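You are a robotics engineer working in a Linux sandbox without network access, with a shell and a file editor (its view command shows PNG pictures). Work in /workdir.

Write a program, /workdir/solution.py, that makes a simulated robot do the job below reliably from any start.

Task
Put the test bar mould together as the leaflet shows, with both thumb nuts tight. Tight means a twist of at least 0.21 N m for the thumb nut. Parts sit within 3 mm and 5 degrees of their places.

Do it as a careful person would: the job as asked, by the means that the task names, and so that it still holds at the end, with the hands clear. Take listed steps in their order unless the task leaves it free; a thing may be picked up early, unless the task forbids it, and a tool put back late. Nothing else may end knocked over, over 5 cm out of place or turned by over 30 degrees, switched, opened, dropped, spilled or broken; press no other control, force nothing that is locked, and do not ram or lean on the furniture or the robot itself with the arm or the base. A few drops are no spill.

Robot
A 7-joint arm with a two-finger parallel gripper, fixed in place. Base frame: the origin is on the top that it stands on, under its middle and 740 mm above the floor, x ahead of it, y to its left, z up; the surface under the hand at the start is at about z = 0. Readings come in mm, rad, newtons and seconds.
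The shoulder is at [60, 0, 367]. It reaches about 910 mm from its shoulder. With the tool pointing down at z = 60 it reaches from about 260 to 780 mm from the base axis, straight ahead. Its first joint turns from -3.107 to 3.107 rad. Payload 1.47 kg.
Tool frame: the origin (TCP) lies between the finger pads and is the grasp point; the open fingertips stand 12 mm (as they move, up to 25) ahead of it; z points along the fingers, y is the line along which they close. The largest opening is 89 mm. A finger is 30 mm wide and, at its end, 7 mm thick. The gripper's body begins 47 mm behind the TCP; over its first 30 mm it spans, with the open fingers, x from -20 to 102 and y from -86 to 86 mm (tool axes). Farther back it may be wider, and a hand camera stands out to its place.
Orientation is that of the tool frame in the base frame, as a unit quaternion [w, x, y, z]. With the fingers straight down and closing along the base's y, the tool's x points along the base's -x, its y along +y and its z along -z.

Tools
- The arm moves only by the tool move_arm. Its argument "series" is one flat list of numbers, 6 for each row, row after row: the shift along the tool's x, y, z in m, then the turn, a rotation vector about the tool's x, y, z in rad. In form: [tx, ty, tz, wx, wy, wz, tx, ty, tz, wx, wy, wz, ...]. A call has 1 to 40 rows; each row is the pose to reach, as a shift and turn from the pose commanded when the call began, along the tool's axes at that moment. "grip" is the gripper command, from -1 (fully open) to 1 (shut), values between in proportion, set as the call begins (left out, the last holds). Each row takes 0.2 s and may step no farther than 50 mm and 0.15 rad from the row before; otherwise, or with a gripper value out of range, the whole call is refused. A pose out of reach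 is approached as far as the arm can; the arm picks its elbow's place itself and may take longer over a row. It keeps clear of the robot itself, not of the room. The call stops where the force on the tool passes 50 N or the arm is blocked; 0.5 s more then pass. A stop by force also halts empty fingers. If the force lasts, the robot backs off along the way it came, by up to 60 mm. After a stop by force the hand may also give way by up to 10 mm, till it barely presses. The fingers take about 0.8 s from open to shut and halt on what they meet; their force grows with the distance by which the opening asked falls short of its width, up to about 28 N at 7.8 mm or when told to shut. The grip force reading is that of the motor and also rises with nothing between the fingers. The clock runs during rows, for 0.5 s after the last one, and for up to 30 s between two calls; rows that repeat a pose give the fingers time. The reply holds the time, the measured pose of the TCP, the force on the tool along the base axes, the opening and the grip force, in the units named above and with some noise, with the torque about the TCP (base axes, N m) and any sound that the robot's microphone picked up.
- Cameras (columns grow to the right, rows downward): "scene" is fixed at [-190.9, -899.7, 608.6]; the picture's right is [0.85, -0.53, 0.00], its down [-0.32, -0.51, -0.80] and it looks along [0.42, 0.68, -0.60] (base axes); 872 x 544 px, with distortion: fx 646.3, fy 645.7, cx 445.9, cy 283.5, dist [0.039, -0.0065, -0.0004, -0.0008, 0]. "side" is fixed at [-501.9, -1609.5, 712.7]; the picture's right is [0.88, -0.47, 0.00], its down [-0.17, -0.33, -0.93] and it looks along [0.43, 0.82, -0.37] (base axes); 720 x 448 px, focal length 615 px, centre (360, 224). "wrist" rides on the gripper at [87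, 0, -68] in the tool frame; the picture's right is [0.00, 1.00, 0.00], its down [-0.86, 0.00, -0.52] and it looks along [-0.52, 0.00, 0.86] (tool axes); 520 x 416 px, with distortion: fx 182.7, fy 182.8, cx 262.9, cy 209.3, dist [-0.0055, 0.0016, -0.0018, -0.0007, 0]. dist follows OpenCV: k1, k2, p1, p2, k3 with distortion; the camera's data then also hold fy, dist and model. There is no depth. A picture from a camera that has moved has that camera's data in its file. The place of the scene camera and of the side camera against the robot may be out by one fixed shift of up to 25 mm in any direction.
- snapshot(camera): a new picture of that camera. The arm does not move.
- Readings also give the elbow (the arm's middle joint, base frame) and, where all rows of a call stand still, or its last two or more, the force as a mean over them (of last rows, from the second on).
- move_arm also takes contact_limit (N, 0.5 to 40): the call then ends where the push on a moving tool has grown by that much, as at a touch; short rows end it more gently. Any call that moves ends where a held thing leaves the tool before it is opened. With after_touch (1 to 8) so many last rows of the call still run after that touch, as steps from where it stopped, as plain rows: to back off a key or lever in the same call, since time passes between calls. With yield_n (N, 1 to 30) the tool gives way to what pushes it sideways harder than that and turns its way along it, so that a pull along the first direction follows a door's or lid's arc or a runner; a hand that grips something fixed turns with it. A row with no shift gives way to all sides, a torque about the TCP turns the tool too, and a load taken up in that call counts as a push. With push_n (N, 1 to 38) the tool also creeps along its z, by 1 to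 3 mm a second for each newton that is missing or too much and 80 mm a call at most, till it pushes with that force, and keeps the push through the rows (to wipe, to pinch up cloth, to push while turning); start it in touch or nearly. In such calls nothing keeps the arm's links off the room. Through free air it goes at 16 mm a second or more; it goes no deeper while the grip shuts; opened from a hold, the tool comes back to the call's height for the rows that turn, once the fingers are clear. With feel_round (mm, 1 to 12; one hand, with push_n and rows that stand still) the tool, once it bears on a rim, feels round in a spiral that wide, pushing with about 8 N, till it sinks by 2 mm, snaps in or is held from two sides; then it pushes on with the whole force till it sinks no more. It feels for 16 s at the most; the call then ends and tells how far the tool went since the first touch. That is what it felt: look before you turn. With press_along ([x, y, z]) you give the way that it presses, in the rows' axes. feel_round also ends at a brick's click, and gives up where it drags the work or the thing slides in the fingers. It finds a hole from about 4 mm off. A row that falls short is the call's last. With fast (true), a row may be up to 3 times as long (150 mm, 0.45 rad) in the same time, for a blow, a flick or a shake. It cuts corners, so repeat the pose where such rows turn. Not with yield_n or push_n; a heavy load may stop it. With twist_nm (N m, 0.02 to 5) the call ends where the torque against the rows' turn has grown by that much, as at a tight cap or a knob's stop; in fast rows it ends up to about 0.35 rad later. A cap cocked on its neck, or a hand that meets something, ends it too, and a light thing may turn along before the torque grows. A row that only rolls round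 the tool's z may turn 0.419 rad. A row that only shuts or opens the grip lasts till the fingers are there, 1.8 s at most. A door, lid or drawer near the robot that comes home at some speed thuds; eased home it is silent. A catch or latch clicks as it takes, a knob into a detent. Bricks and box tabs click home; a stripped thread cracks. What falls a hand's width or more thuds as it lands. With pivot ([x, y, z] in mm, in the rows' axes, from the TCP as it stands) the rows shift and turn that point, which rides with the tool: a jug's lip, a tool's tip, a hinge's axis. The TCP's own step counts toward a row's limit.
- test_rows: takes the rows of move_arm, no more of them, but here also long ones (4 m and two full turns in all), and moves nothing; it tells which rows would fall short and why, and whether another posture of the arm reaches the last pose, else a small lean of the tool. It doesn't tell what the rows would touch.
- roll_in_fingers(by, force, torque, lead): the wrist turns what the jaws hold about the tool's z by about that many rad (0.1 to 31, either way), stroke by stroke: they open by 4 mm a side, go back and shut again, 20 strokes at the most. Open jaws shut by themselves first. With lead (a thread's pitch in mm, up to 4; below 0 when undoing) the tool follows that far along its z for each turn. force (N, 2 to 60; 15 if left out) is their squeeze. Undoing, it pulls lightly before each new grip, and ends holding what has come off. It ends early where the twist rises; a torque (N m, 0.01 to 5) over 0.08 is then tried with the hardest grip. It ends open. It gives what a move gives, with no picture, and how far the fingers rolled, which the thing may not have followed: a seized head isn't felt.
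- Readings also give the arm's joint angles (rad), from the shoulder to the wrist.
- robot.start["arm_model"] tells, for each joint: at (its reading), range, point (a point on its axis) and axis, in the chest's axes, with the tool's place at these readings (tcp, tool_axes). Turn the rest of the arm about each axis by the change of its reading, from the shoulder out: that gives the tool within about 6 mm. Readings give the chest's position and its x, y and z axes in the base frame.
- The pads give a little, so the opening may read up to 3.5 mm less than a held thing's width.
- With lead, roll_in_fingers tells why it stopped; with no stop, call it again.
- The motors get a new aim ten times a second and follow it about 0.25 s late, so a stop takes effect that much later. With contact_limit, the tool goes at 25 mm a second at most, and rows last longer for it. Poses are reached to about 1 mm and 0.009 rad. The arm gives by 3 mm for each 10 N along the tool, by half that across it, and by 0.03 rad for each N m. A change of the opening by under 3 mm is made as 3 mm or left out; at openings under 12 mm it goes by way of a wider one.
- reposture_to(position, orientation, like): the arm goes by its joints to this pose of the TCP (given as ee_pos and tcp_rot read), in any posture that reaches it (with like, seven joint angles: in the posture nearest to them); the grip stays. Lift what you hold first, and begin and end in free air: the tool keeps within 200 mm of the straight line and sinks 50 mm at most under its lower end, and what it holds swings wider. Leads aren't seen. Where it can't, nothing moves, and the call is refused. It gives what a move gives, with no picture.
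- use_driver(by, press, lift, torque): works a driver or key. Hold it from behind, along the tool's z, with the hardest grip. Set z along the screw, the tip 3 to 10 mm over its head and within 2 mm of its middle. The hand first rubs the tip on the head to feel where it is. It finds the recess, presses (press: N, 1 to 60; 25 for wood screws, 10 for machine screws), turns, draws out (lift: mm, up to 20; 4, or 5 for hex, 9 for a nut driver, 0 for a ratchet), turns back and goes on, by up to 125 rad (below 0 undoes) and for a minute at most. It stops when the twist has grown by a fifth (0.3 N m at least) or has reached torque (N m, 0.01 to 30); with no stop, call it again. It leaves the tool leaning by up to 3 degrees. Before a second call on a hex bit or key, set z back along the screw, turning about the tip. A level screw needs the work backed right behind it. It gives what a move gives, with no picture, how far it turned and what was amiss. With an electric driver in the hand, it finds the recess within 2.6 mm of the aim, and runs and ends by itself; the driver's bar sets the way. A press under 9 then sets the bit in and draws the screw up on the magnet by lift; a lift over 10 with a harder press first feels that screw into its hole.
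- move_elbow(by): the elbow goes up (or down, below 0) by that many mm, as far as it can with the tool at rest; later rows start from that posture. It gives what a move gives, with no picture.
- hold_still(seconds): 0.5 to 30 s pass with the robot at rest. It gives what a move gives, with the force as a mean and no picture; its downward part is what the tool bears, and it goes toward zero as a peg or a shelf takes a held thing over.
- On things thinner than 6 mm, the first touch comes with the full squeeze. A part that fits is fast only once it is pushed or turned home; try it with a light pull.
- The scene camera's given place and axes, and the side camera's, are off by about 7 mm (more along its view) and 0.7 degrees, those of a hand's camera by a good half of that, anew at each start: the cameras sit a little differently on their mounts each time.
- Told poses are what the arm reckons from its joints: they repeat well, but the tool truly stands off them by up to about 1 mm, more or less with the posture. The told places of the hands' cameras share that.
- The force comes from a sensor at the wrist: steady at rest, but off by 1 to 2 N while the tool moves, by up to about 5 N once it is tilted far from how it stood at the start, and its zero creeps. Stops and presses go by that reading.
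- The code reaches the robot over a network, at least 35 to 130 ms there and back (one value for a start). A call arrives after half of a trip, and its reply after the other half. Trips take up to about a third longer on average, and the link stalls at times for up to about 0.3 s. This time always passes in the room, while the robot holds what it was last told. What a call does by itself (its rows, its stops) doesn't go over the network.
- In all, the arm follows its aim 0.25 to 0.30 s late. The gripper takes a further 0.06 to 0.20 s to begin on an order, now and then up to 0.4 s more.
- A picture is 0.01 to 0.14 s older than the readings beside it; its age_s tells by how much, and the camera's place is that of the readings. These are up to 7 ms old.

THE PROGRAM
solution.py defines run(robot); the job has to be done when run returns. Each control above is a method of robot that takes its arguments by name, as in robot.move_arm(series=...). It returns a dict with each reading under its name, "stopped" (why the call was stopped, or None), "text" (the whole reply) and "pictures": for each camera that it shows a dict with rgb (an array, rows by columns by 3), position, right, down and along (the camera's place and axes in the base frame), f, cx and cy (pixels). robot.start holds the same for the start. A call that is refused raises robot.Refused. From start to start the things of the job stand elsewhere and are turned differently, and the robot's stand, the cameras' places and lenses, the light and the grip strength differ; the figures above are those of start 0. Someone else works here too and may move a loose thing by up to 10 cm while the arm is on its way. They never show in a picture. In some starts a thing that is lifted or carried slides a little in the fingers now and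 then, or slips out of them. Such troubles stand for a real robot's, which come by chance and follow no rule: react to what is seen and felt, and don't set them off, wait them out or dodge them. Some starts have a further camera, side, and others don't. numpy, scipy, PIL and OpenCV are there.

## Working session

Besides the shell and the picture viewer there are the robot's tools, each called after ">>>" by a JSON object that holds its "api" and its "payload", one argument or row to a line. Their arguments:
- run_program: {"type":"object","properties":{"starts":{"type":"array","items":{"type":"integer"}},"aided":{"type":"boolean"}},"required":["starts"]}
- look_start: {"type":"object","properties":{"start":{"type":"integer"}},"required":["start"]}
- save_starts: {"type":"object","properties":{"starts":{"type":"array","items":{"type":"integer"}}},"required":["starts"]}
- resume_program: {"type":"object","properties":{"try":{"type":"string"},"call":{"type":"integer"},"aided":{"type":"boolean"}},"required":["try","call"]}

Start 0 reads:
time_s: 0.0
ee_pos: [95.9, -365.4, 267.4]
tcp_rot: [0.002, 0.003, 1.0, 0.001]
force: [0.0, 0.0, 0.0]
torque: [0.0, 0.0, 0.0]
finger_gap: 88.9
grasp_force: 0.1
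joint angles: [-1.567, -0.267, 0.089, 2.498, 0.035, 0.911, 1.646]
elbow: [65.1, 26.9, 662.9]
chest position: [0.2, 0.0, 367.1]
chest axes: [[1.0, -0.0002, 0.0], [0.0002, 1.0, 0.0], [0.0, 0.0, 1.0]]
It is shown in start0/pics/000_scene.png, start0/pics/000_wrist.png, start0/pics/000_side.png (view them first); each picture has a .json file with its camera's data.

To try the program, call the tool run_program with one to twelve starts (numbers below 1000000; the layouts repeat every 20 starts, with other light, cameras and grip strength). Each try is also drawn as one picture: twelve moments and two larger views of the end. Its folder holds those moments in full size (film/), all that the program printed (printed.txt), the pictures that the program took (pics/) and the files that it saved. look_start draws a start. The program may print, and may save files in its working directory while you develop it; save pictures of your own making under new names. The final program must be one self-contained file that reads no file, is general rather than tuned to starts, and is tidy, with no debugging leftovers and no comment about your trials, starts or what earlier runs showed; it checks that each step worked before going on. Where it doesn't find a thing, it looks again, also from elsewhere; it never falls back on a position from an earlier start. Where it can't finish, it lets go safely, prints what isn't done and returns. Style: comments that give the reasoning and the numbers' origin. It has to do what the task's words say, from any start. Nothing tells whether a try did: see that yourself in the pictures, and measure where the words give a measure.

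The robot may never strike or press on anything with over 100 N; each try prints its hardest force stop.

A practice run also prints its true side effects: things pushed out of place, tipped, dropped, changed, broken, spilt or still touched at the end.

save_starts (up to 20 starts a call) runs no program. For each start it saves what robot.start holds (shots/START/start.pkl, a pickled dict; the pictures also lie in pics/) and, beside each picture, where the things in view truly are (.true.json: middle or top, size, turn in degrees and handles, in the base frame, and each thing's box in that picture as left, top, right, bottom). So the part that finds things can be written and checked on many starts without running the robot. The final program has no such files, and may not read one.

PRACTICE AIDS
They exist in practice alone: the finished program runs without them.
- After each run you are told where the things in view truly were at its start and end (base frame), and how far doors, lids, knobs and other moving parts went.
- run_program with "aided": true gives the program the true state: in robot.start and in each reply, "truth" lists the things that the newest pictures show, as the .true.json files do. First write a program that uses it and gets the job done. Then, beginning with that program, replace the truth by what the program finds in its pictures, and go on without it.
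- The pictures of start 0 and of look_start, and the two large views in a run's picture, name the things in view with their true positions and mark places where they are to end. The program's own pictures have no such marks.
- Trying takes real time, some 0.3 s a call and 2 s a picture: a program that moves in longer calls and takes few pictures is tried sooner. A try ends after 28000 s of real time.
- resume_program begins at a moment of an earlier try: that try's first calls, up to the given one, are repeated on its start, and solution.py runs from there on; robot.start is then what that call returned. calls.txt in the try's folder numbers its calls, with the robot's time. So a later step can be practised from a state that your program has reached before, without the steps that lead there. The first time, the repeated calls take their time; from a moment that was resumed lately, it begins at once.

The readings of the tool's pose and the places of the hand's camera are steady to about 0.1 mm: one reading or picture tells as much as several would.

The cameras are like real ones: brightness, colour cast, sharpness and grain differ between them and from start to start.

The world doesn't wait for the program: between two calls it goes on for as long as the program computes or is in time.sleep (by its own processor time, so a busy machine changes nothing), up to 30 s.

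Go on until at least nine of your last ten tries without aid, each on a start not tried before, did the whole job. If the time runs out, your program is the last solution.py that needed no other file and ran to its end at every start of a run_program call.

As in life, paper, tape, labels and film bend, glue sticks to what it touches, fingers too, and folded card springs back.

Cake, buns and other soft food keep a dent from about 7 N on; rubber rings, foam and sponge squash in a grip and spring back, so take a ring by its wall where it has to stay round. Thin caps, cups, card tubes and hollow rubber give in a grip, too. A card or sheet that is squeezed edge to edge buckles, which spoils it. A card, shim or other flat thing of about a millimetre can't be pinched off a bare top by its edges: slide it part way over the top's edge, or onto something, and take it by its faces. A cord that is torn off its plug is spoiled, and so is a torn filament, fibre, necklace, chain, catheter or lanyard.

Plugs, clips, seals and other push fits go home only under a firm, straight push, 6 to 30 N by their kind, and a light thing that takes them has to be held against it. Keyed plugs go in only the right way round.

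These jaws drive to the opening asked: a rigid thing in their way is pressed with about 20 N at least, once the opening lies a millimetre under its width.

```bash
cd /workdir; ls -laR . | head -50; cat start0/pics/*.json; nproc; free -g; python3 -c "import cv2, scipy, numpy; print(cv2.__version__, scipy.__version__, numpy.__version__)"
```

```text
.:
total 16
drwxr-xr-x  4 agent agent 4096 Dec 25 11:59 .
drwxr-xr-x 22 root  root  4096 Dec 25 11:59 ..
drwxr-xr-x  2 agent agent 4096 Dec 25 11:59 pics
drwxr-xr-x  3 agent agent 4096 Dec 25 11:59 start0

./pics:
total 8
drwxr-xr-x 2 agent agent 4096 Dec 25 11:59 .
drwxr-xr-x 4 agent agent 4096 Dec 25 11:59 ..

./start0:
total 12
drwxr-xr-x 3 agent agent 4096 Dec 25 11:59 .
drwxr-xr-x 4 agent agent 4096 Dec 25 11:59 ..
drwxr-xr-x 2 agent agent 4096 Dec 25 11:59 pics

./start0/pics:
total 1524
drwxr-xr-x 2 agent agent   4096 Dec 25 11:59 .
drwxr-xr-x 3 agent agent   4096 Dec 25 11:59 ..
-rw-r--r-- 1 agent agent    276 Jan  1  1970 000_scene.json
-rw-r--r-- 1 agent agent 753797 Jan  1  1970 000_scene.png
-rw-r--r-- 1 agent agent    196 Jan  1  1970 000_side.json
-rw-r--r-- 1 agent agent 528909 Jan  1  1970 000_side.png
-rw-r--r-- 1 agent agent    272 Jan  1  1970 000_wrist.json
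-rw-r--r-- 1 agent agent 245956 Jan  1  1970 000_wrist.png
{"position": [-190.9, -899.7, 608.6], "right": [0.8478, -0.5304, 0.0], "down": [-0.3183, -0.5087, -0.7999], "along": [0.4243, 0.6781, -0.6001], "f": 646.3, "cx": 445.9, "cy": 283.5, "fy": 645.7, "dist": [0.039, -0.0065, -0.0004, -0.0008, 0], "model": "radial", "age_s": 0.079}{"position": [-501.9, -1609.5, 712.7], "right": [0.884, -0.4674, 0.0], "down": [-0.175, -0.3309, -0.9273], "along": [0.4335, 0.8197, -0.3743], "f": 615.4, "cx": 360.0, "cy": 224.0, "age_s": 0.098}{"position": [8.9, -365.8, 335.0], "right": [0.0068, 1.0, 0.0018], "down": [0.8533, -0.0067, 0.5215], "along": [0.5215, -0.0019, -0.8533], "f": 182.7, "cx": 262.9, "cy": 209.3, "fy": 182.8, "dist": [-0.0055, 0.0016, -0.0018, -0.0007, 0], "model": "radial", "age_s": 0.041}2
               total        used        free      shared  buff/cache   available
Mem:               3           0           3           0           0           3
Swap:              0           0           0
4.12.0 1.16.1 2.3.5
```

View /workdir/start0/pics/000_scene.png

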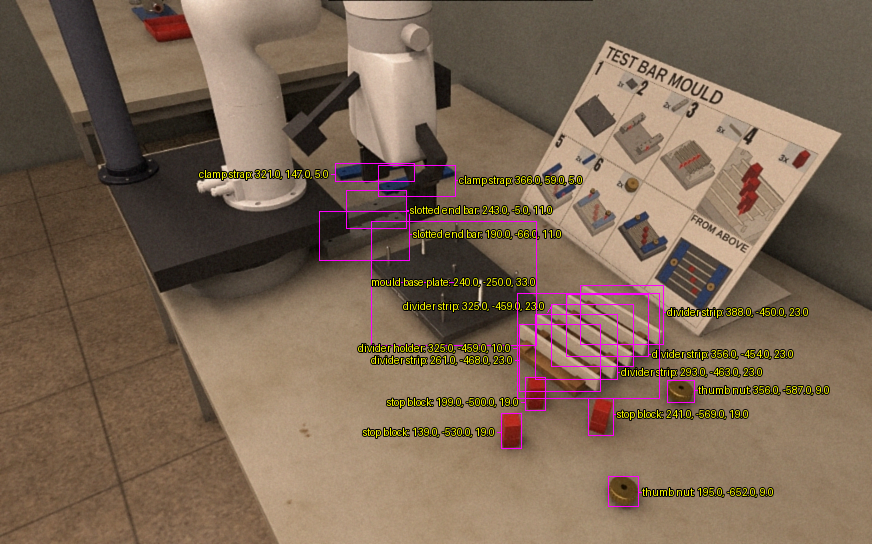

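View /workdir/start0/pics/000_wrist.png

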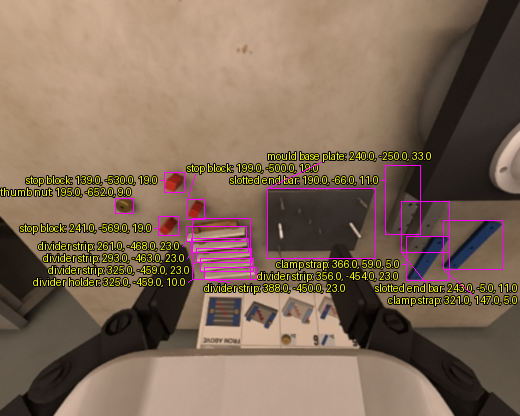

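View /workdir/start0/pics/000_side.png

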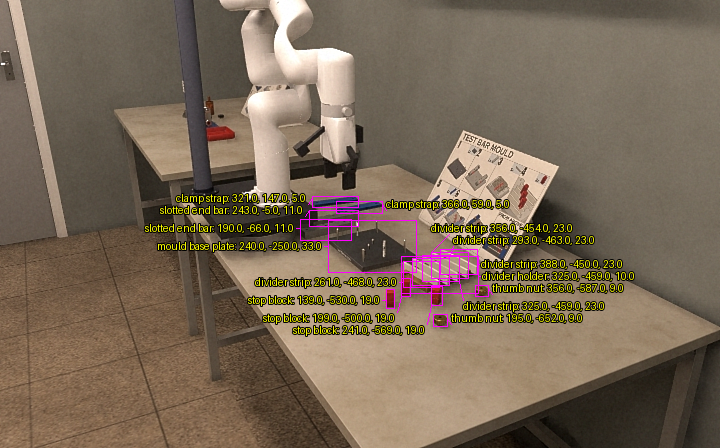

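>>> {"api": "save_starts", "payload": {
  "starts": [0,1,2,3,4,5,6,7,8,9,10,11,12,13,14,15,16,17,18,19]
}}

```text
shots/0: start.pkl, pics/000_scene.true.json, pics/000_wrist.true.json, pics/000_side.true.json
shots/1: start.pkl, pics/000_scene.true.json, pics/000_wrist.true.json, pics/000_side.true.json
shots/2: start.pkl, pics/000_scene.true.json, pics/000_wrist.true.json, pics/000_side.true.json
shots/3: start.pkl, pics/000_scene.true.json, pics/000_wrist.true.json, pics/000_side.true.json
shots/4: start.pkl, pics/000_scene.true.json, pics/000_wrist.true.json, pics/000_side.true.json
shots/5: start.pkl, pics/000_scene.true.json, pics/000_wrist.true.json, pics/000_side.true.json
shots/6: start.pkl, pics/000_scene.true.json, pics/000_wrist.true.json, pics/000_side.true.json
shots/7: start.pkl, pics/000_scene.true.json, pics/000_wrist.true.json, pics/000_side.true.json
shots/8: start.pkl, pics/000_scene.true.json, pics/000_wrist.true.json, pics/000_side.true.json
shots/9: start.pkl, pics/000_scene.true.json, pics/000_wrist.true.json, pics/000_side.true.json
shots/10: start.pkl, pics/000_scene.true.json, pics/000_wrist.true.json, pics/000_side.true.json
shots/11: start.pkl, pics/000_scene.true.json, pics/000_wrist.true.json, pics/000_side.true.json
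shots/12: start.pkl, pics/000_scene.true.json, pics/000_wrist.true.json, pics/000_side.true.json
shots/13: start.pkl, pics/000_scene.true.json, pics/000_wrist.true.json, pics/000_side.true.json
shots/14: start.pkl, pics/000_scene.true.json, pics/000_wrist.true.json, pics/000_side.true.json
shots/15: start.pkl, pics/000_scene.true.json, pics/000_wrist.true.json, pics/000_side.true.json
shots/16: start.pkl, pics/000_scene.true.json, pics/000_wrist.true.json, pics/000_side.true.json
shots/17: start.pkl, pics/000_scene.true.json, pics/000_wrist.true.json, pics/000_side.true.json
shots/18: start.pkl, pics/000_scene.true.json, pics/000_wrist.true.json, pics/000_side.true.json
shots/19: start.pkl, pics/000_scene.true.json, pics/000_wrist.true.json, pics/000_side.true.json
```

```bash
cd /workdir; ls -R shots/0; cat shots/0/pics/000_scene.true.json; echo; python3 -c "
import pickle
s=pickle.load(open('shots/0/start.pkl','rb'))
for k,v in s.items():
    if k=='pictures':
        for c,p in v.items(): print(c,{a:(b if a!='rgb' else b.shape) for a,b in p.items()})
    else: print(k,v)
"
```

```text
shots/0:
pics
start.pkl

shots/0/pics:
000_scene.json
000_scene.png
000_scene.true.json
000_side.json
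000_side.png
000_side.true.json
000_wrist.json
000_wrist.png
000_wrist.true.json
{"time_s": 0.0, "things": [{"name": "slotted end bar", "centre": [190.0, -66.0, 11.0], "size": [34.0, 150.0, 22.0], "yaw": -88.0, "tilt": 0, "foot_top_z": [0.0, 22.0], "box": [319, 211, 409, 260]}, {"name": "clamp strap", "centre": [366.0, 59.0, 5.0], "size": [34.0, 150.0, 10.0], "yaw": -90.0, "tilt": 0, "foot_top_z": [0.0, 10.0], "box": [378, 165, 455, 196]}, {"name": "slotted end bar", "centre": [243.0, -5.0, 11.0], "size": [34.0, 150.0, 22.0], "yaw": -89.0, "tilt": 0, "foot_top_z": [0.0, 22.0], "box": [346, 190, 406, 228]}, {"name": "clamp strap", "centre": [321.0, 147.0, 5.0], "size": [34.0, 150.0, 10.0], "yaw": -98.0, "tilt": 0, "foot_top_z": [0.0, 10.0], "box": [335, 163, 414, 181]}, {"name": "divider strip", "centre": [261.0, -468.0, 23.0], "size": [130.0, 6.0, 22.0], "yaw": -82.0, "tilt": 0, "foot_top_z": [12.0, 34.0], "box": [519, 324, 600, 391]}, {"name": "divider strip", "centre": [293.0, -463.0, 23.0], "size": [130.0, 6.0, 22.0], "yaw": -82.0, "tilt": 0, "foot_top_z": [12.0, 34.0], "box": [535, 314, 617, 379]}, {"name": "divider strip", "centre": [325.0, -459.0, 23.0], "size": [130.0, 6.0, 22.0], "yaw": -82.0, "tilt": 0, "foot_top_z": [12.0, 34.0], "box": [551, 304, 633, 366]}, {"name": "divider strip", "centre": [356.0, -454.0, 23.0], "size": [130.0, 6.0, 22.0], "yaw": -82.0, "tilt": 0, "foot_top_z": [12.0, 34.0], "box": [566, 294, 648, 356]}, {"name": "divider strip", "centre": [388.0, -450.0, 23.0], "size": [130.0, 6.0, 22.0], "yaw": -82.0, "tilt": 0, "foot_top_z": [12.0, 34.0], "box": [580, 285, 663, 344]}, {"name": "stop block", "centre": [199.0, -500.0, 19.0], "size": [18.0, 18.0, 38.0], "yaw": -119.0, "tilt": 0, "foot_top_z": [0.0, 38.0], "box": [525, 377, 545, 410]}, {"name":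 "stop block", "centre": [139.0, -530.0, 19.0], "size": [18.0, 18.0, 38.0], "yaw": -117.0, "tilt": 0, "foot_top_z": [0.0, 38.0], "box": [501, 413, 521, 448]}, {"name": "stop block", "centre": [241.0, -569.0, 19.0], "size": [18.0, 18.0, 38.0], "yaw": -57.0, "tilt": 0, "foot_top_z": [0.0, 38.0], "box": [588, 398, 613, 435]}, {"name": "thumb nut", "centre": [195.0, -652.0, 9.0], "size": [28.0, 28.0, 18.0], "yaw": -110.0, "tilt": 0, "foot_top_z": [0.0, 18.0], "box": [608, 476, 638, 506]}, {"name": "thumb nut", "centre": [356.0, -587.0, 9.0], "size": [28.0, 28.0, 18.0], "yaw": -82.0, "tilt": 0, "foot_top_z": [0.0, 18.0], "box": [667, 380, 694, 402]}, {"name": "mould base plate", "centre": [240.0, -250.0, 33.0], "size": [210.0, 160.0, 65.0], "yaw": -90.0, "tilt": 0, "foot_top_z": [0.0, 65.0], "box": [371, 221, 536, 345]}, {"name": "divider holder", "centre": [325.0, -459.0, 10.0], "size": [100.0, 170.0, 19.0], "yaw": -82.0, "tilt": 0, "foot_top_z": [0.0, 19.0], "box": [517, 293, 659, 398]}]}
stopped None
text time_s: 0.0
ee_pos: [95.9, -365.4, 267.4]
tcp_rot: [0.002, 0.003, 1.0, 0.001]
force: [0.0, 0.0, 0.0]
torque: [0.0, 0.0, 0.0]
finger_gap: 88.9
grasp_force: 0.1
joint angles: [-1.567, -0.267, 0.089, 2.498, 0.035, 0.911, 1.646]
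elbow: [65.1, 26.9, 662.9]
chest position: [0.2, 0.0, 367.1]
chest axes: [[1.0, -0.0002, 0.0], [0.0002, 1.0, 0.0], [0.0, 0.0, 1.0]]
time_s 0.0
ee_pos [95.9, -365.4, 267.4]
tcp_rot [0.002, 0.003, 1.0, 0.001]
force [0.0, 0.0, 0.0]
torque [0.0, 0.0, 0.0]
finger_gap 88.9
grasp_force 0.1
joint angles [-1.567, -0.267, 0.089, 2.498, 0.035, 0.911, 1.646]
elbow [65.1, 26.9, 662.9]
chest position [0.2, 0.0, 367.1]
chest axes [[1.0, -0.0002, 0.0], [0.0002, 1.0, 0.0], [0.0, 0.0, 1.0]]
scene {'position': array([-190.9, -899.7,  608.6]), 'right': array([ 0.8478, -0.5304,  0.    ]), 'down': array([-0.3183, -0.5087, -0.7999]), 'along': array([ 0.4243,  0.6781, -0.6001]), 'f': 646.3, 'cx': 445.9, 'cy': 283.5, 'fy': 645.7, 'dist': array([ 0.039 , -0.0065, -0.0004, -0.0008,  0.    ]), 'model': 'radial', 'age_s': 0.079, 'rgb': (544, 872, 3)}
wrist {'position': array([   8.9, -365.8,  335. ]), 'right': array([0.0068, 1.    , 0.0018]), 'down': array([ 0.8533, -0.0067,  0.5215]), 'along': array([ 0.5215, -0.0019, -0.8533]), 'f': 182.7, 'cx': 262.9, 'cy': 209.3, 'fy': 182.8, 'dist': array([-0.0055,  0.0016, -0.0018, -0.0007,  0.    ]), 'model': 'radial', 'age_s': 0.041, 'rgb': (416, 520, 3)}
side {'position': array([ -501.9, -1609.5,   712.7]), 'right': array([ 0.884 , -0.4674,  0.    ]), 'down': array([-0.175 , -0.3309, -0.9273]), 'along': array([ 0.4335,  0.8197, -0.3743]), 'f': 615.4, 'cx': 360.0, 'cy': 224.0, 'age_s': 0.098, 'rgb': (448, 720, 3)}
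arm_model {'at': [-1.56678, -0.26738, 0.08954, 2.49844, 0.03508, 0.91071, 1.64619], 'range': [[-3.05433, 3.05433], [-2.02458, 2.05949], [-3.05433, 3.05433], [-0.05236, 3.15905], [-3.05433, 3.05433], [-1.65806, 3.10669], [-3.05433, 3.05433]], 'point': [[60.0, 0.0, 0.0], [60.0, 0.0, 0.0], [59.7, 77.4, 282.6], [64.6, 27.0, 296.4], [89.8, -289.9, 147.3], [89.8, -289.9, 147.3], [95.4, -365.6, 50.3]], 'axis': [[0.0, 0.0, 1.0], [1.0, 0.004, 0.0], [-0.0011, 0.2642, 0.9645], [0.9956, 0.0902, -0.0236], [0.0568, -0.7874, -0.6139], [0.9976, 0.0687, 0.0041], [0.0041, 0.0012, -1.0]], 'slides': [False, False, False, False, False, False, False], 'tcp': [96.0, -365.5, -99.5], 'tool_axes': [[-1.0, 0.0067, -0.0041], [0.0067, 1.0, 0.0012], [0.0041, 0.0012, -1.0]]}
```

```bash
cd /workdir; mkdir -p v; python3 -c "
import pickle,cv2,numpy as np
s=pickle.load(open('shots/0/start.pkl','rb'))
im=s['pictures']['scene']['rgb'][:,:,::-1]
cv2.imwrite('v/a.png',cv2.resize(im[30:340,500:860],None,fx=4,fy=4,interpolation=cv2.INTER_CUBIC))
cv2.imwrite('v/b.png',cv2.resize(im[150:520,310:720],None,fx=3.5,fy=3.5,interpolation=cv2.INTER_CUBIC))
"
```

```text
(no output)
```

View /workdir/v/a.png

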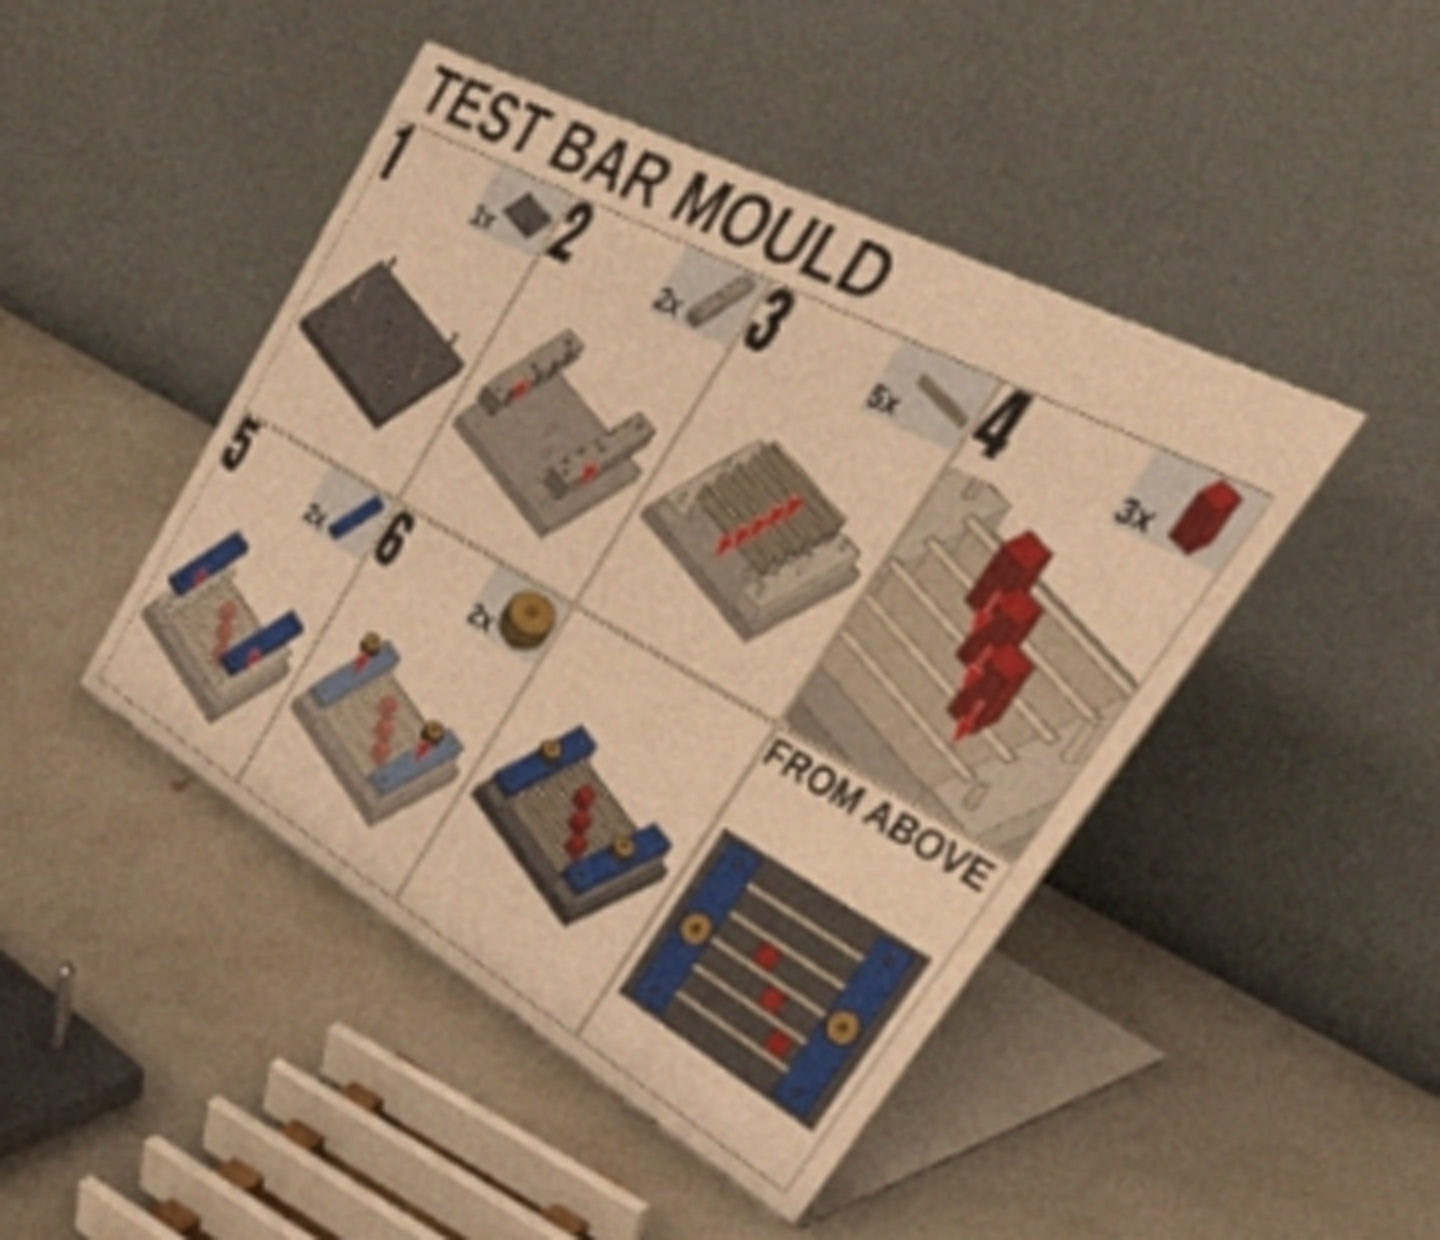

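View /workdir/v/b.png

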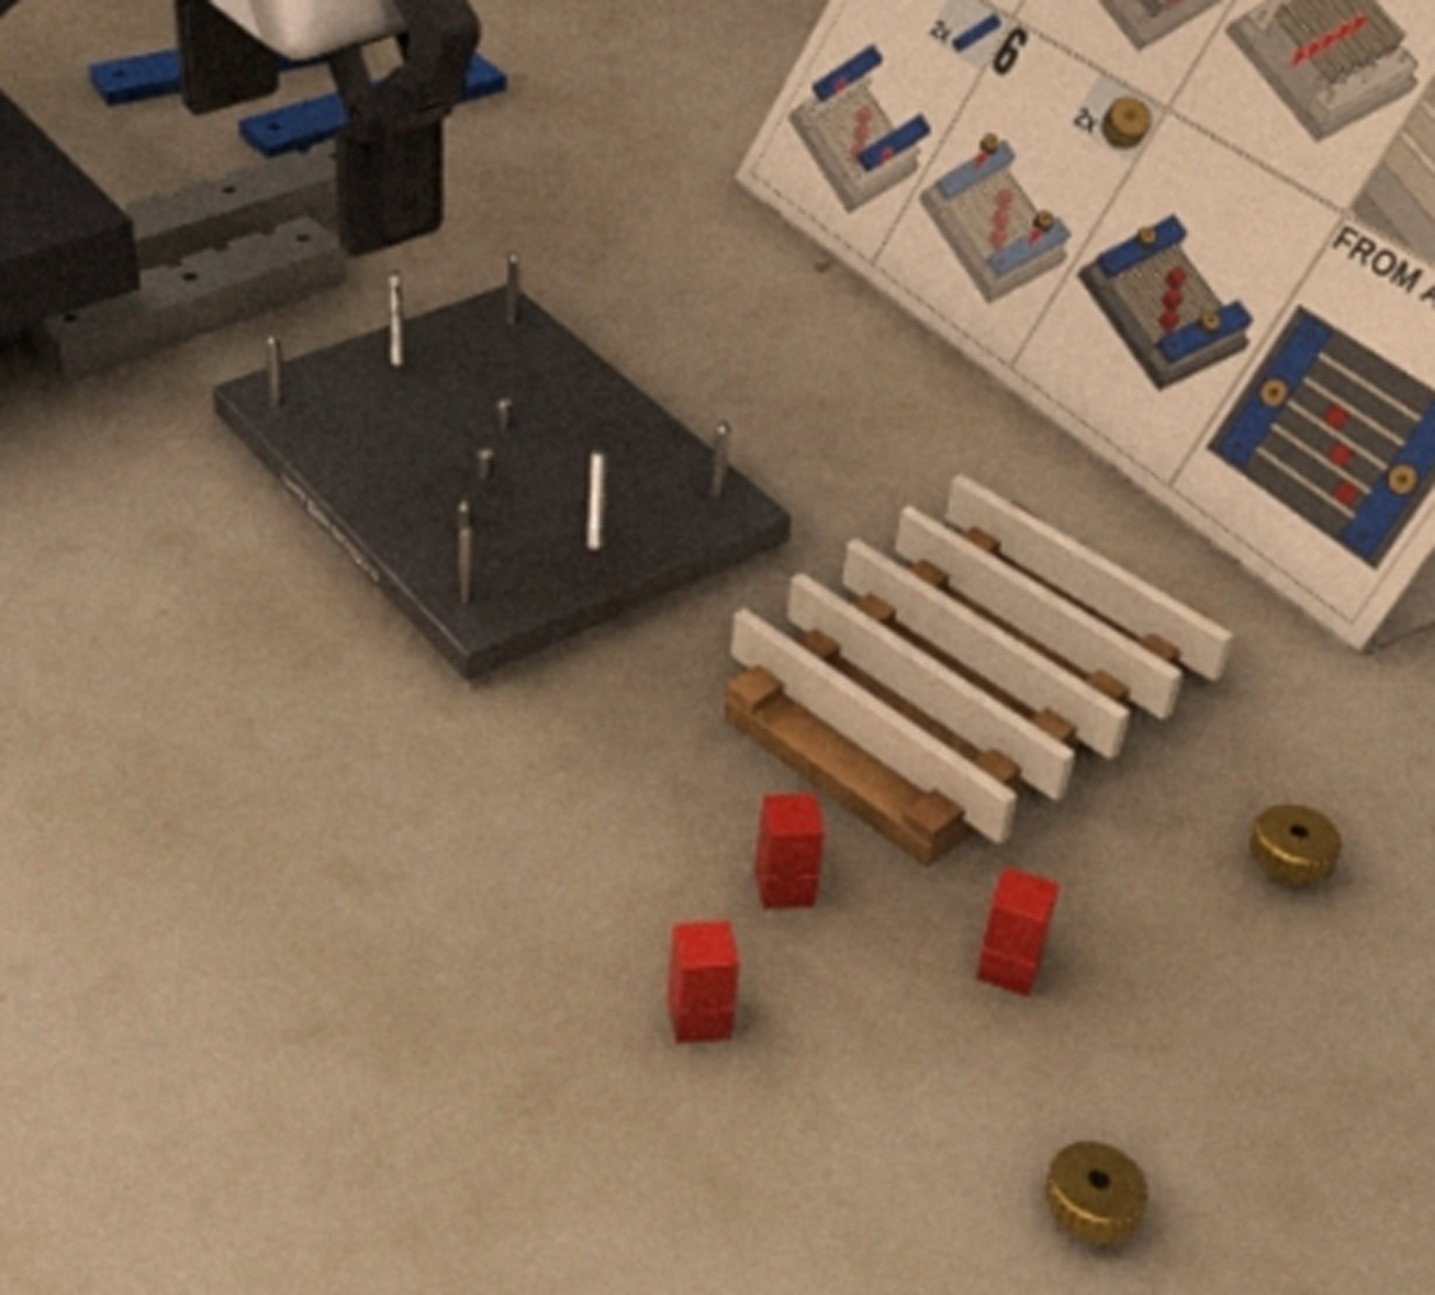

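```bash
cd /workdir; python3 -c "
import pickle,cv2,numpy as np,json
for g in range(5):
    ims=[]
    for i in range(4*g,4*g+4):
        s=pickle.load(open(f'shots/{i}/start.pkl','rb'))
        im=s['pictures']['scene']['rgb'][:,:,::-1].copy()
        cv2.putText(im,str(i),(10,30),0,1,(0,255,0),2)
        ims.append(cv2.resize(im,(872,544)))
    cv2.imwrite(f'v/m{g}.png',np.vstack([np.hstack(ims[:2]),np.hstack(ims[2:])]))
for i in range(20):
    s=pickle.load(open(f'shots/{i}/start.pkl','rb'))
    print(i,s['ee_pos'],s['tcp_rot'],s['chest position'],s['joint angles'],list(s['pictures']),s['pictures']['scene']['position'],s['pictures']['scene']['rgb'].shape,s['pictures']['wrist']['f'],s['pictures']['wrist']['rgb'].shape)
    T={}
    for c in ['scene','wrist','side']:
        for t in json.load(open(f'shots/{i}/pics/000_{c}.true.json'))['things']:
            T[(t['name'],tuple(t['centre']))]=t
    for k in sorted(T): 
        if i<4 or k[0]=='mould base plate': print('    ',k,T[k]['size'],T[k]['yaw'])
    print('   n',len(T))
"
```

```text
0 [95.9, -365.4, 267.4] [0.002, 0.003, 1.0, 0.001] [0.2, 0.0, 367.1] [-1.567, -0.267, 0.089, 2.498, 0.035, 0.911, 1.646] ['scene', 'wrist', 'side'] [-190.9 -899.7  608.6] (544, 872, 3) 182.7 (416, 520, 3)
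     ('clamp strap', (321.0, 147.0, 5.0)) [34.0, 150.0, 10.0] -98.0
     ('clamp strap', (366.0, 59.0, 5.0)) [34.0, 150.0, 10.0] -90.0
     ('divider holder', (325.0, -459.0, 10.0)) [100.0, 170.0, 19.0] -82.0
     ('divider strip', (261.0, -468.0, 23.0)) [130.0, 6.0, 22.0] -82.0
     ('divider strip', (293.0, -463.0, 23.0)) [130.0, 6.0, 22.0] -82.0
     ('divider strip', (325.0, -459.0, 23.0)) [130.0, 6.0, 22.0] -82.0
     ('divider strip', (356.0, -454.0, 23.0)) [130.0, 6.0, 22.0] -82.0
     ('divider strip', (388.0, -450.0, 23.0)) [130.0, 6.0, 22.0] -82.0
     ('mould base plate', (240.0, -250.0, 33.0)) [210.0, 160.0, 65.0] -90.0
     ('slotted end bar', (190.0, -66.0, 11.0)) [34.0, 150.0, 22.0] -88.0
     ('slotted end bar', (243.0, -5.0, 11.0)) [34.0, 150.0, 22.0] -89.0
     ('stop block', (139.0, -530.0, 19.0)) [18.0, 18.0, 38.0] -117.0
     ('stop block', (199.0, -500.0, 19.0)) [18.0, 18.0, 38.0] -119.0
     ('stop block', (241.0, -569.0, 19.0)) [18.0, 18.0, 38.0] -57.0
     ('thumb nut', (195.0, -652.0, 9.0)) [28.0, 28.0, 18.0] -110.0
     ('thumb nut', (356.0, -587.0, 9.0)) [28.0, 28.0, 18.0] -82.0
   n 16
1 [462.2, -7.5, 272.1] [0.0, 0.001, 1.0, 0.0] [-0.1, -0.0, 367.1] [1.407, -0.661, -1.283, 2.328, -0.703, 1.143, -2.606] ['scene', 'wrist', 'side'] [ 406.  -488.5  688.5] (544, 872, 3) 182.7 (416, 520, 3)
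     ('clamp strap', (159.0, 467.0, 5.0)) [34.0, 150.0, 10.0] -90.0
     ('clamp strap', (172.0, 535.0, 5.0)) [34.0, 150.0, 10.0] -101.0
     ('divider holder', (296.0, -97.0, 10.0)) [100.0, 170.0, 19.0] -101.0
     ('divider strip', (233.0, -84.0, 23.0)) [130.0, 6.0, 22.0] -101.0
     ('divider strip', (265.0, -91.0, 23.0)) [130.0, 6.0, 22.0] -101.0
     ('divider strip', (296.0, -97.0, 23.0)) [130.0, 6.0, 22.0] -101.0
     ('divider strip', (328.0, -103.0, 23.0)) [130.0, 6.0, 22.0] -101.0
     ('divider strip', (359.0, -110.0, 23.0)) [130.0, 6.0, 22.0] -101.0
     ('leaflet', (493.0, 218.0, 133.0)) [420.0, 193.0, 265.0] -99.0
     ('slotted end bar', (186.0, 310.0, 11.0)) [34.0, 150.0, 22.0] -85.0
     ('slotted end bar', (251.0, 387.0, 11.0)) [34.0, 150.0, 22.0] -96.0
     ('stop block', (139.0, -153.0, 19.0)) [18.0, 18.0, 38.0] -91.0
     ('stop block', (163.0, -212.0, 19.0)) [18.0, 18.0, 38.0] -99.0
     ('stop block', (267.0, -203.0, 19.0)) [18.0, 18.0, 38.0] -54.0
     ('thumb nut', (84.0, -198.0, 9.0)) [28.0, 28.0, 18.0] -54.0
     ('thumb nut', (332.0, -281.0, 9.0)) [28.0, 28.0, 18.0] -67.0
   n 16
2 [447.7, 45.1, 304.1] [0.001, -0.001, 1.0, 0.001] [-0.1, -0.0, 367.0] [1.47, -0.719, -1.157, 2.314, -0.689, 1.25, -2.463] ['scene', 'wrist', 'side'] [ -427.  -1282.4   995.1] (544, 872, 3) 182.7 (416, 520, 3)
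     ('clamp strap', (141.0, 416.0, 5.0)) [34.0, 150.0, 10.0] -82.0
     ('clamp strap', (352.0, 356.0, 5.0)) [34.0, 150.0, 10.0] -79.0
     ('divider strip', (89.0, -215.0, 23.0)) [130.0, 6.0, 22.0] -68.0
     ('divider strip', (119.0, -203.0, 23.0)) [130.0, 6.0, 22.0] -68.0
     ('divider strip', (148.0, -191.0, 23.0)) [130.0, 6.0, 22.0] -68.0
     ('divider strip', (178.0, -179.0, 23.0)) [130.0, 6.0, 22.0] -68.0
     ('divider strip', (208.0, -168.0, 23.0)) [130.0, 6.0, 22.0] -68.0
     ('leaflet', (587.0, 104.0, 133.0)) [420.0, 193.0, 265.0] -85.0
     ('mould base plate', (240.0, 50.0, 33.0)) [210.0, 160.0, 65.0] -90.0
     ('slotted end bar', (171.0, 287.0, 11.0)) [34.0, 150.0, 22.0] -71.0
     ('slotted end bar', (344.0, 231.0, 11.0)) [34.0, 150.0, 22.0] -87.0
     ('stop block', (134.0, -332.0, 19.0)) [18.0, 18.0, 38.0] -118.0
     ('stop block', (181.0, -322.0, 19.0)) [18.0, 18.0, 38.0] -92.0
     ('stop block', (356.0, -236.0, 19.0)) [18.0, 18.0, 38.0] -66.0
     ('thumb nut', (84.0, -352.0, 9.0)) [28.0, 28.0, 18.0] -97.0
     ('thumb nut', (369.0, -337.0, 9.0)) [28.0, 28.0, 18.0] -90.0
   n 16
3 [358.4, -393.8, 341.0] [0.0, 0.001, 1.0, 0.0] [-0.0, 0.1, 367.2] [-0.909, 0.073, -0.012, 1.915, 0.0, 1.155, 2.222] ['scene', 'wrist', 'side'] [ -58.8 -866.   801.3] (544, 872, 3) 182.7 (416, 520, 3)
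     ('clamp strap', (200.0, 140.0, 5.0)) [34.0, 150.0, 10.0] -59.0
     ('clamp strap', (249.0, 45.0, 5.0)) [34.0, 150.0, 10.0] -97.0
     ('divider holder', (292.0, -494.0, 10.0)) [100.0, 170.0, 19.0] -92.0
     ('divider strip', (229.0, -492.0, 23.0)) [130.0, 6.0, 22.0] -92.0
     ('divider strip', (260.0, -493.0, 23.0)) [130.0, 6.0, 22.0] -92.0
     ('divider strip', (292.0, -494.0, 23.0)) [130.0, 6.0, 22.0] -92.0
     ('divider strip', (324.0, -495.0, 23.0)) [130.0, 6.0, 22.0] -92.0
     ('divider strip', (356.0, -496.0, 23.0)) [130.0, 6.0, 22.0] -92.0
     ('mould base plate', (240.0, -250.0, 33.0)) [210.0, 160.0, 65.0] -90.0
     ('slotted end bar', (205.0, -96.0, 11.0)) [34.0, 150.0, 22.0] -96.0
     ('slotted end bar', (262.0, -30.0, 11.0)) [34.0, 150.0, 22.0] -86.0
     ('stop block', (104.0, -627.0, 19.0)) [18.0, 18.0, 38.0] -83.0
     ('stop block', (184.0, -642.0, 19.0)) [18.0, 18.0, 38.0] -68.0
     ('stop block', (407.0, -574.0, 19.0)) [18.0, 18.0, 38.0] -53.0
     ('thumb nut', (159.0, -550.0, 9.0)) [28.0, 28.0, 18.0] -100.0
     ('thumb nut', (317.0, -651.0, 9.0)) [28.0, 28.0, 18.0] -66.0
   n 16
4 [425.1, -182.9, 317.9] [0.001, 0.0, 1.0, 0.0] [0.0, 0.1, 367.1] [-0.698, -0.197, 0.222, 2.274, 0.049, 1.059, 2.635] ['scene', 'wrist', 'side'] [-239.2 -832.5  627.2] (544, 872, 3) 182.7 (416, 520, 3)
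     ('mould base plate', (240.0, -150.0, 33.0)) [210.0, 160.0, 65.0] -90.0
   n 16
5 [132.2, -349.0, 308.5] [0.0, 0.0, 1.0, 0.0] [-0.2, -0.1, 367.0] [-1.457, -0.365, 0.084, 2.457, 0.035, 1.049, 1.745] ['scene', 'wrist', 'side'] [1030.4  233.   794.2] (544, 872, 3) 182.7 (416, 520, 3)
   n 15
6 [278.4, -342.5, 276.6] [0.0, 0.0, 1.0, 0.0] [0.1, 0.0, 366.9] [-1.091, -0.148, 0.086, 2.354, 0.016, 0.934, 2.126] ['scene', 'wrist', 'side'] [-255.9 -907.8  681.1] (544, 872, 3) 182.7 (416, 520, 3)
     ('mould base plate', (240.0, -250.0, 33.0)) [210.0, 160.0, 65.0] -90.0
   n 16
7 [399.4, -279.3, 308.6] [0.001, 0.001, 1.0, 0.0] [0.1, 0.0, 367.0] [-0.763, -0.08, 0.073, 2.185, 0.007, 1.035, 2.449] ['scene', 'wrist', 'side'] [553.6 682.9 648.2] (544, 872, 3) 182.7 (416, 520, 3)
   n 16
8 [351.6, -304.4, 248.3] [0.0, 0.0, 1.0, 0.0] [-0.0, 0.1, 366.9] [-0.846, -0.054, 0.038, 2.342, 0.003, 0.852, 2.332] ['scene', 'wrist', 'side'] [ 857.9 -688.8  655.8] (544, 872, 3) 182.7 (416, 520, 3)
     ('mould base plate', (382.0, -42.0, 33.0)) [210.0, 160.0, 65.0] -45.0
   n 16
9 [-8.6, -407.9, 313.4] [0.0, 0.0, 1.0, 0.001] [0.0, -0.1, 367.1] [-1.812, -0.168, 0.07, 2.262, 0.014, 1.049, 1.393] ['scene', 'wrist', 'side'] [  43.9 -734.2  902.2] (544, 872, 3) 182.7 (416, 520, 3)
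   n 15
10 [254.5, -420.9, 281.9] [0.0, 0.0, 1.0, 0.0] [0.1, -0.2, 367.1] [-1.143, 0.031, 0.007, 2.142, 0.0, 0.97, 2.004] ['scene', 'wrist', 'side'] [ -168.  -1078.4  1012.6] (544, 872, 3) 182.7 (416, 520, 3)
   n 16
11 [384.7, -332.5, 331.9] [0.0, 0.0, 1.0, 0.0] [0.0, 0.1, 367.1] [-0.805, -0.017, 0.007, 2.047, 0.0, 1.112, 2.346] ['scene', 'wrist', 'side'] [1304.  -158.1  644.3] (544, 872, 3) 182.7 (416, 520, 3)
     ('mould base plate', (502.0, -205.0, 33.0)) [210.0, 160.0, 65.0] 135.0
   n 16
12 [-34.3, -432.2, 247.5] [0.0, 0.0, 1.0, 0.001] [0.0, 0.0, 367.0] [-1.77, 0.014, -0.016, 2.269, 0.0, 0.86, 1.356] ['scene', 'wrist', 'side'] [-205.6 -888.1  754.8] (544, 872, 3) 182.7 (416, 520, 3)
     ('mould base plate', (240.0, -250.0, 33.0)) [210.0, 160.0, 65.0] -90.0
   n 15
13 [-93.4, -430.2, 279.4] [0.0, 0.0, 1.0, 0.0] [0.1, -0.0, 367.1] [-1.895, 0.01, -0.017, 2.171, 0.0, 0.958, 1.229] ['scene', 'wrist', 'side'] [ -122.  -1003.3   788.5] (544, 872, 3) 182.7 (416, 520, 3)
     ('mould base plate', (240.0, -350.0, 33.0)) [210.0, 160.0, 65.0] -90.0
   n 16
14 [419.6, 83.0, 329.3] [0.001, -0.001, 1.0, -0.001] [0.1, -0.2, 367.0] [1.529, -0.812, -1.04, 2.327, -0.696, 1.363, -2.313] ['scene', 'wrist', 'side'] [ 321.5 -692.2  811.1] (544, 872, 3) 182.7 (416, 520, 3)
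     ('mould base plate', (240.0, -50.0, 33.0)) [210.0, 160.0, 65.0] -90.0
   n 16
15 [35.0, -487.5, 268.1] [0.0, -0.001, 1.0, 0.0] [0.0, -0.0, 367.0] [-1.545, 0.126, -0.08, 2.066, 0.012, 0.949, 1.51] ['scene', 'wrist', 'side'] [ -11.  -659.7  940.8] (544, 872, 3) 182.7 (416, 520, 3)
   n 15
16 [488.4, 215.2, 278.4] [0.0, 0.0, 1.0, 0.0] [0.0, 0.2, 366.9] [0.119, 0.091, 0.354, 2.086, -0.038, 0.97, -2.648] ['scene', 'wrist', 'side'] [ 381.1 -545.1  886.9] (544, 872, 3) 182.7 (416, 520, 3)
     ('mould base plate', (240.0, 50.0, 33.0)) [210.0, 160.0, 65.0] -90.0
   n 16
17 [357.3, 384.1, 277.6] [0.0, 0.0, 1.0, 0.0] [-0.1, -0.0, 367.1] [0.812, 0.105, 0.105, 2.063, -0.012, 0.974, -2.22] ['scene', 'wrist', 'side'] [ -287.2 -1206.3  1020.7] (544, 872, 3) 182.7 (416, 520, 3)
     ('mould base plate', (240.0, 150.0, 33.0)) [210.0, 160.0, 65.0] -90.0
   n 16
18 [127.3, -457.5, 278.0] [0.0, -0.001, 1.0, 0.0] [-0.1, -0.1, 367.2] [-1.401, 0.03, -0.023, 2.154, 0.0, 0.958, 1.716] ['scene', 'wrist', 'side'] [ -462.3 -1006.4  1495.6] (544, 872, 3) 182.7 (416, 520, 3)
     ('mould base plate', (240.0, -250.0, 33.0)) [210.0, 160.0, 65.0] -90.0
   n 16
19 [293.8, -289.7, 259.0] [0.0, 0.0, 1.0, 0.0] [0.2, -0.0, 367.0] [-0.99, -0.236, 0.096, 2.496, 0.03, 0.881, 2.227] ['scene', 'wrist', 'side'] [1263.8 -357.7  700.6] (544, 872, 3) 182.7 (416, 520, 3)
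     ('mould base plate', (502.0, -205.0, 33.0)) [210.0, 160.0, 65.0] 135.0
   n 16
```

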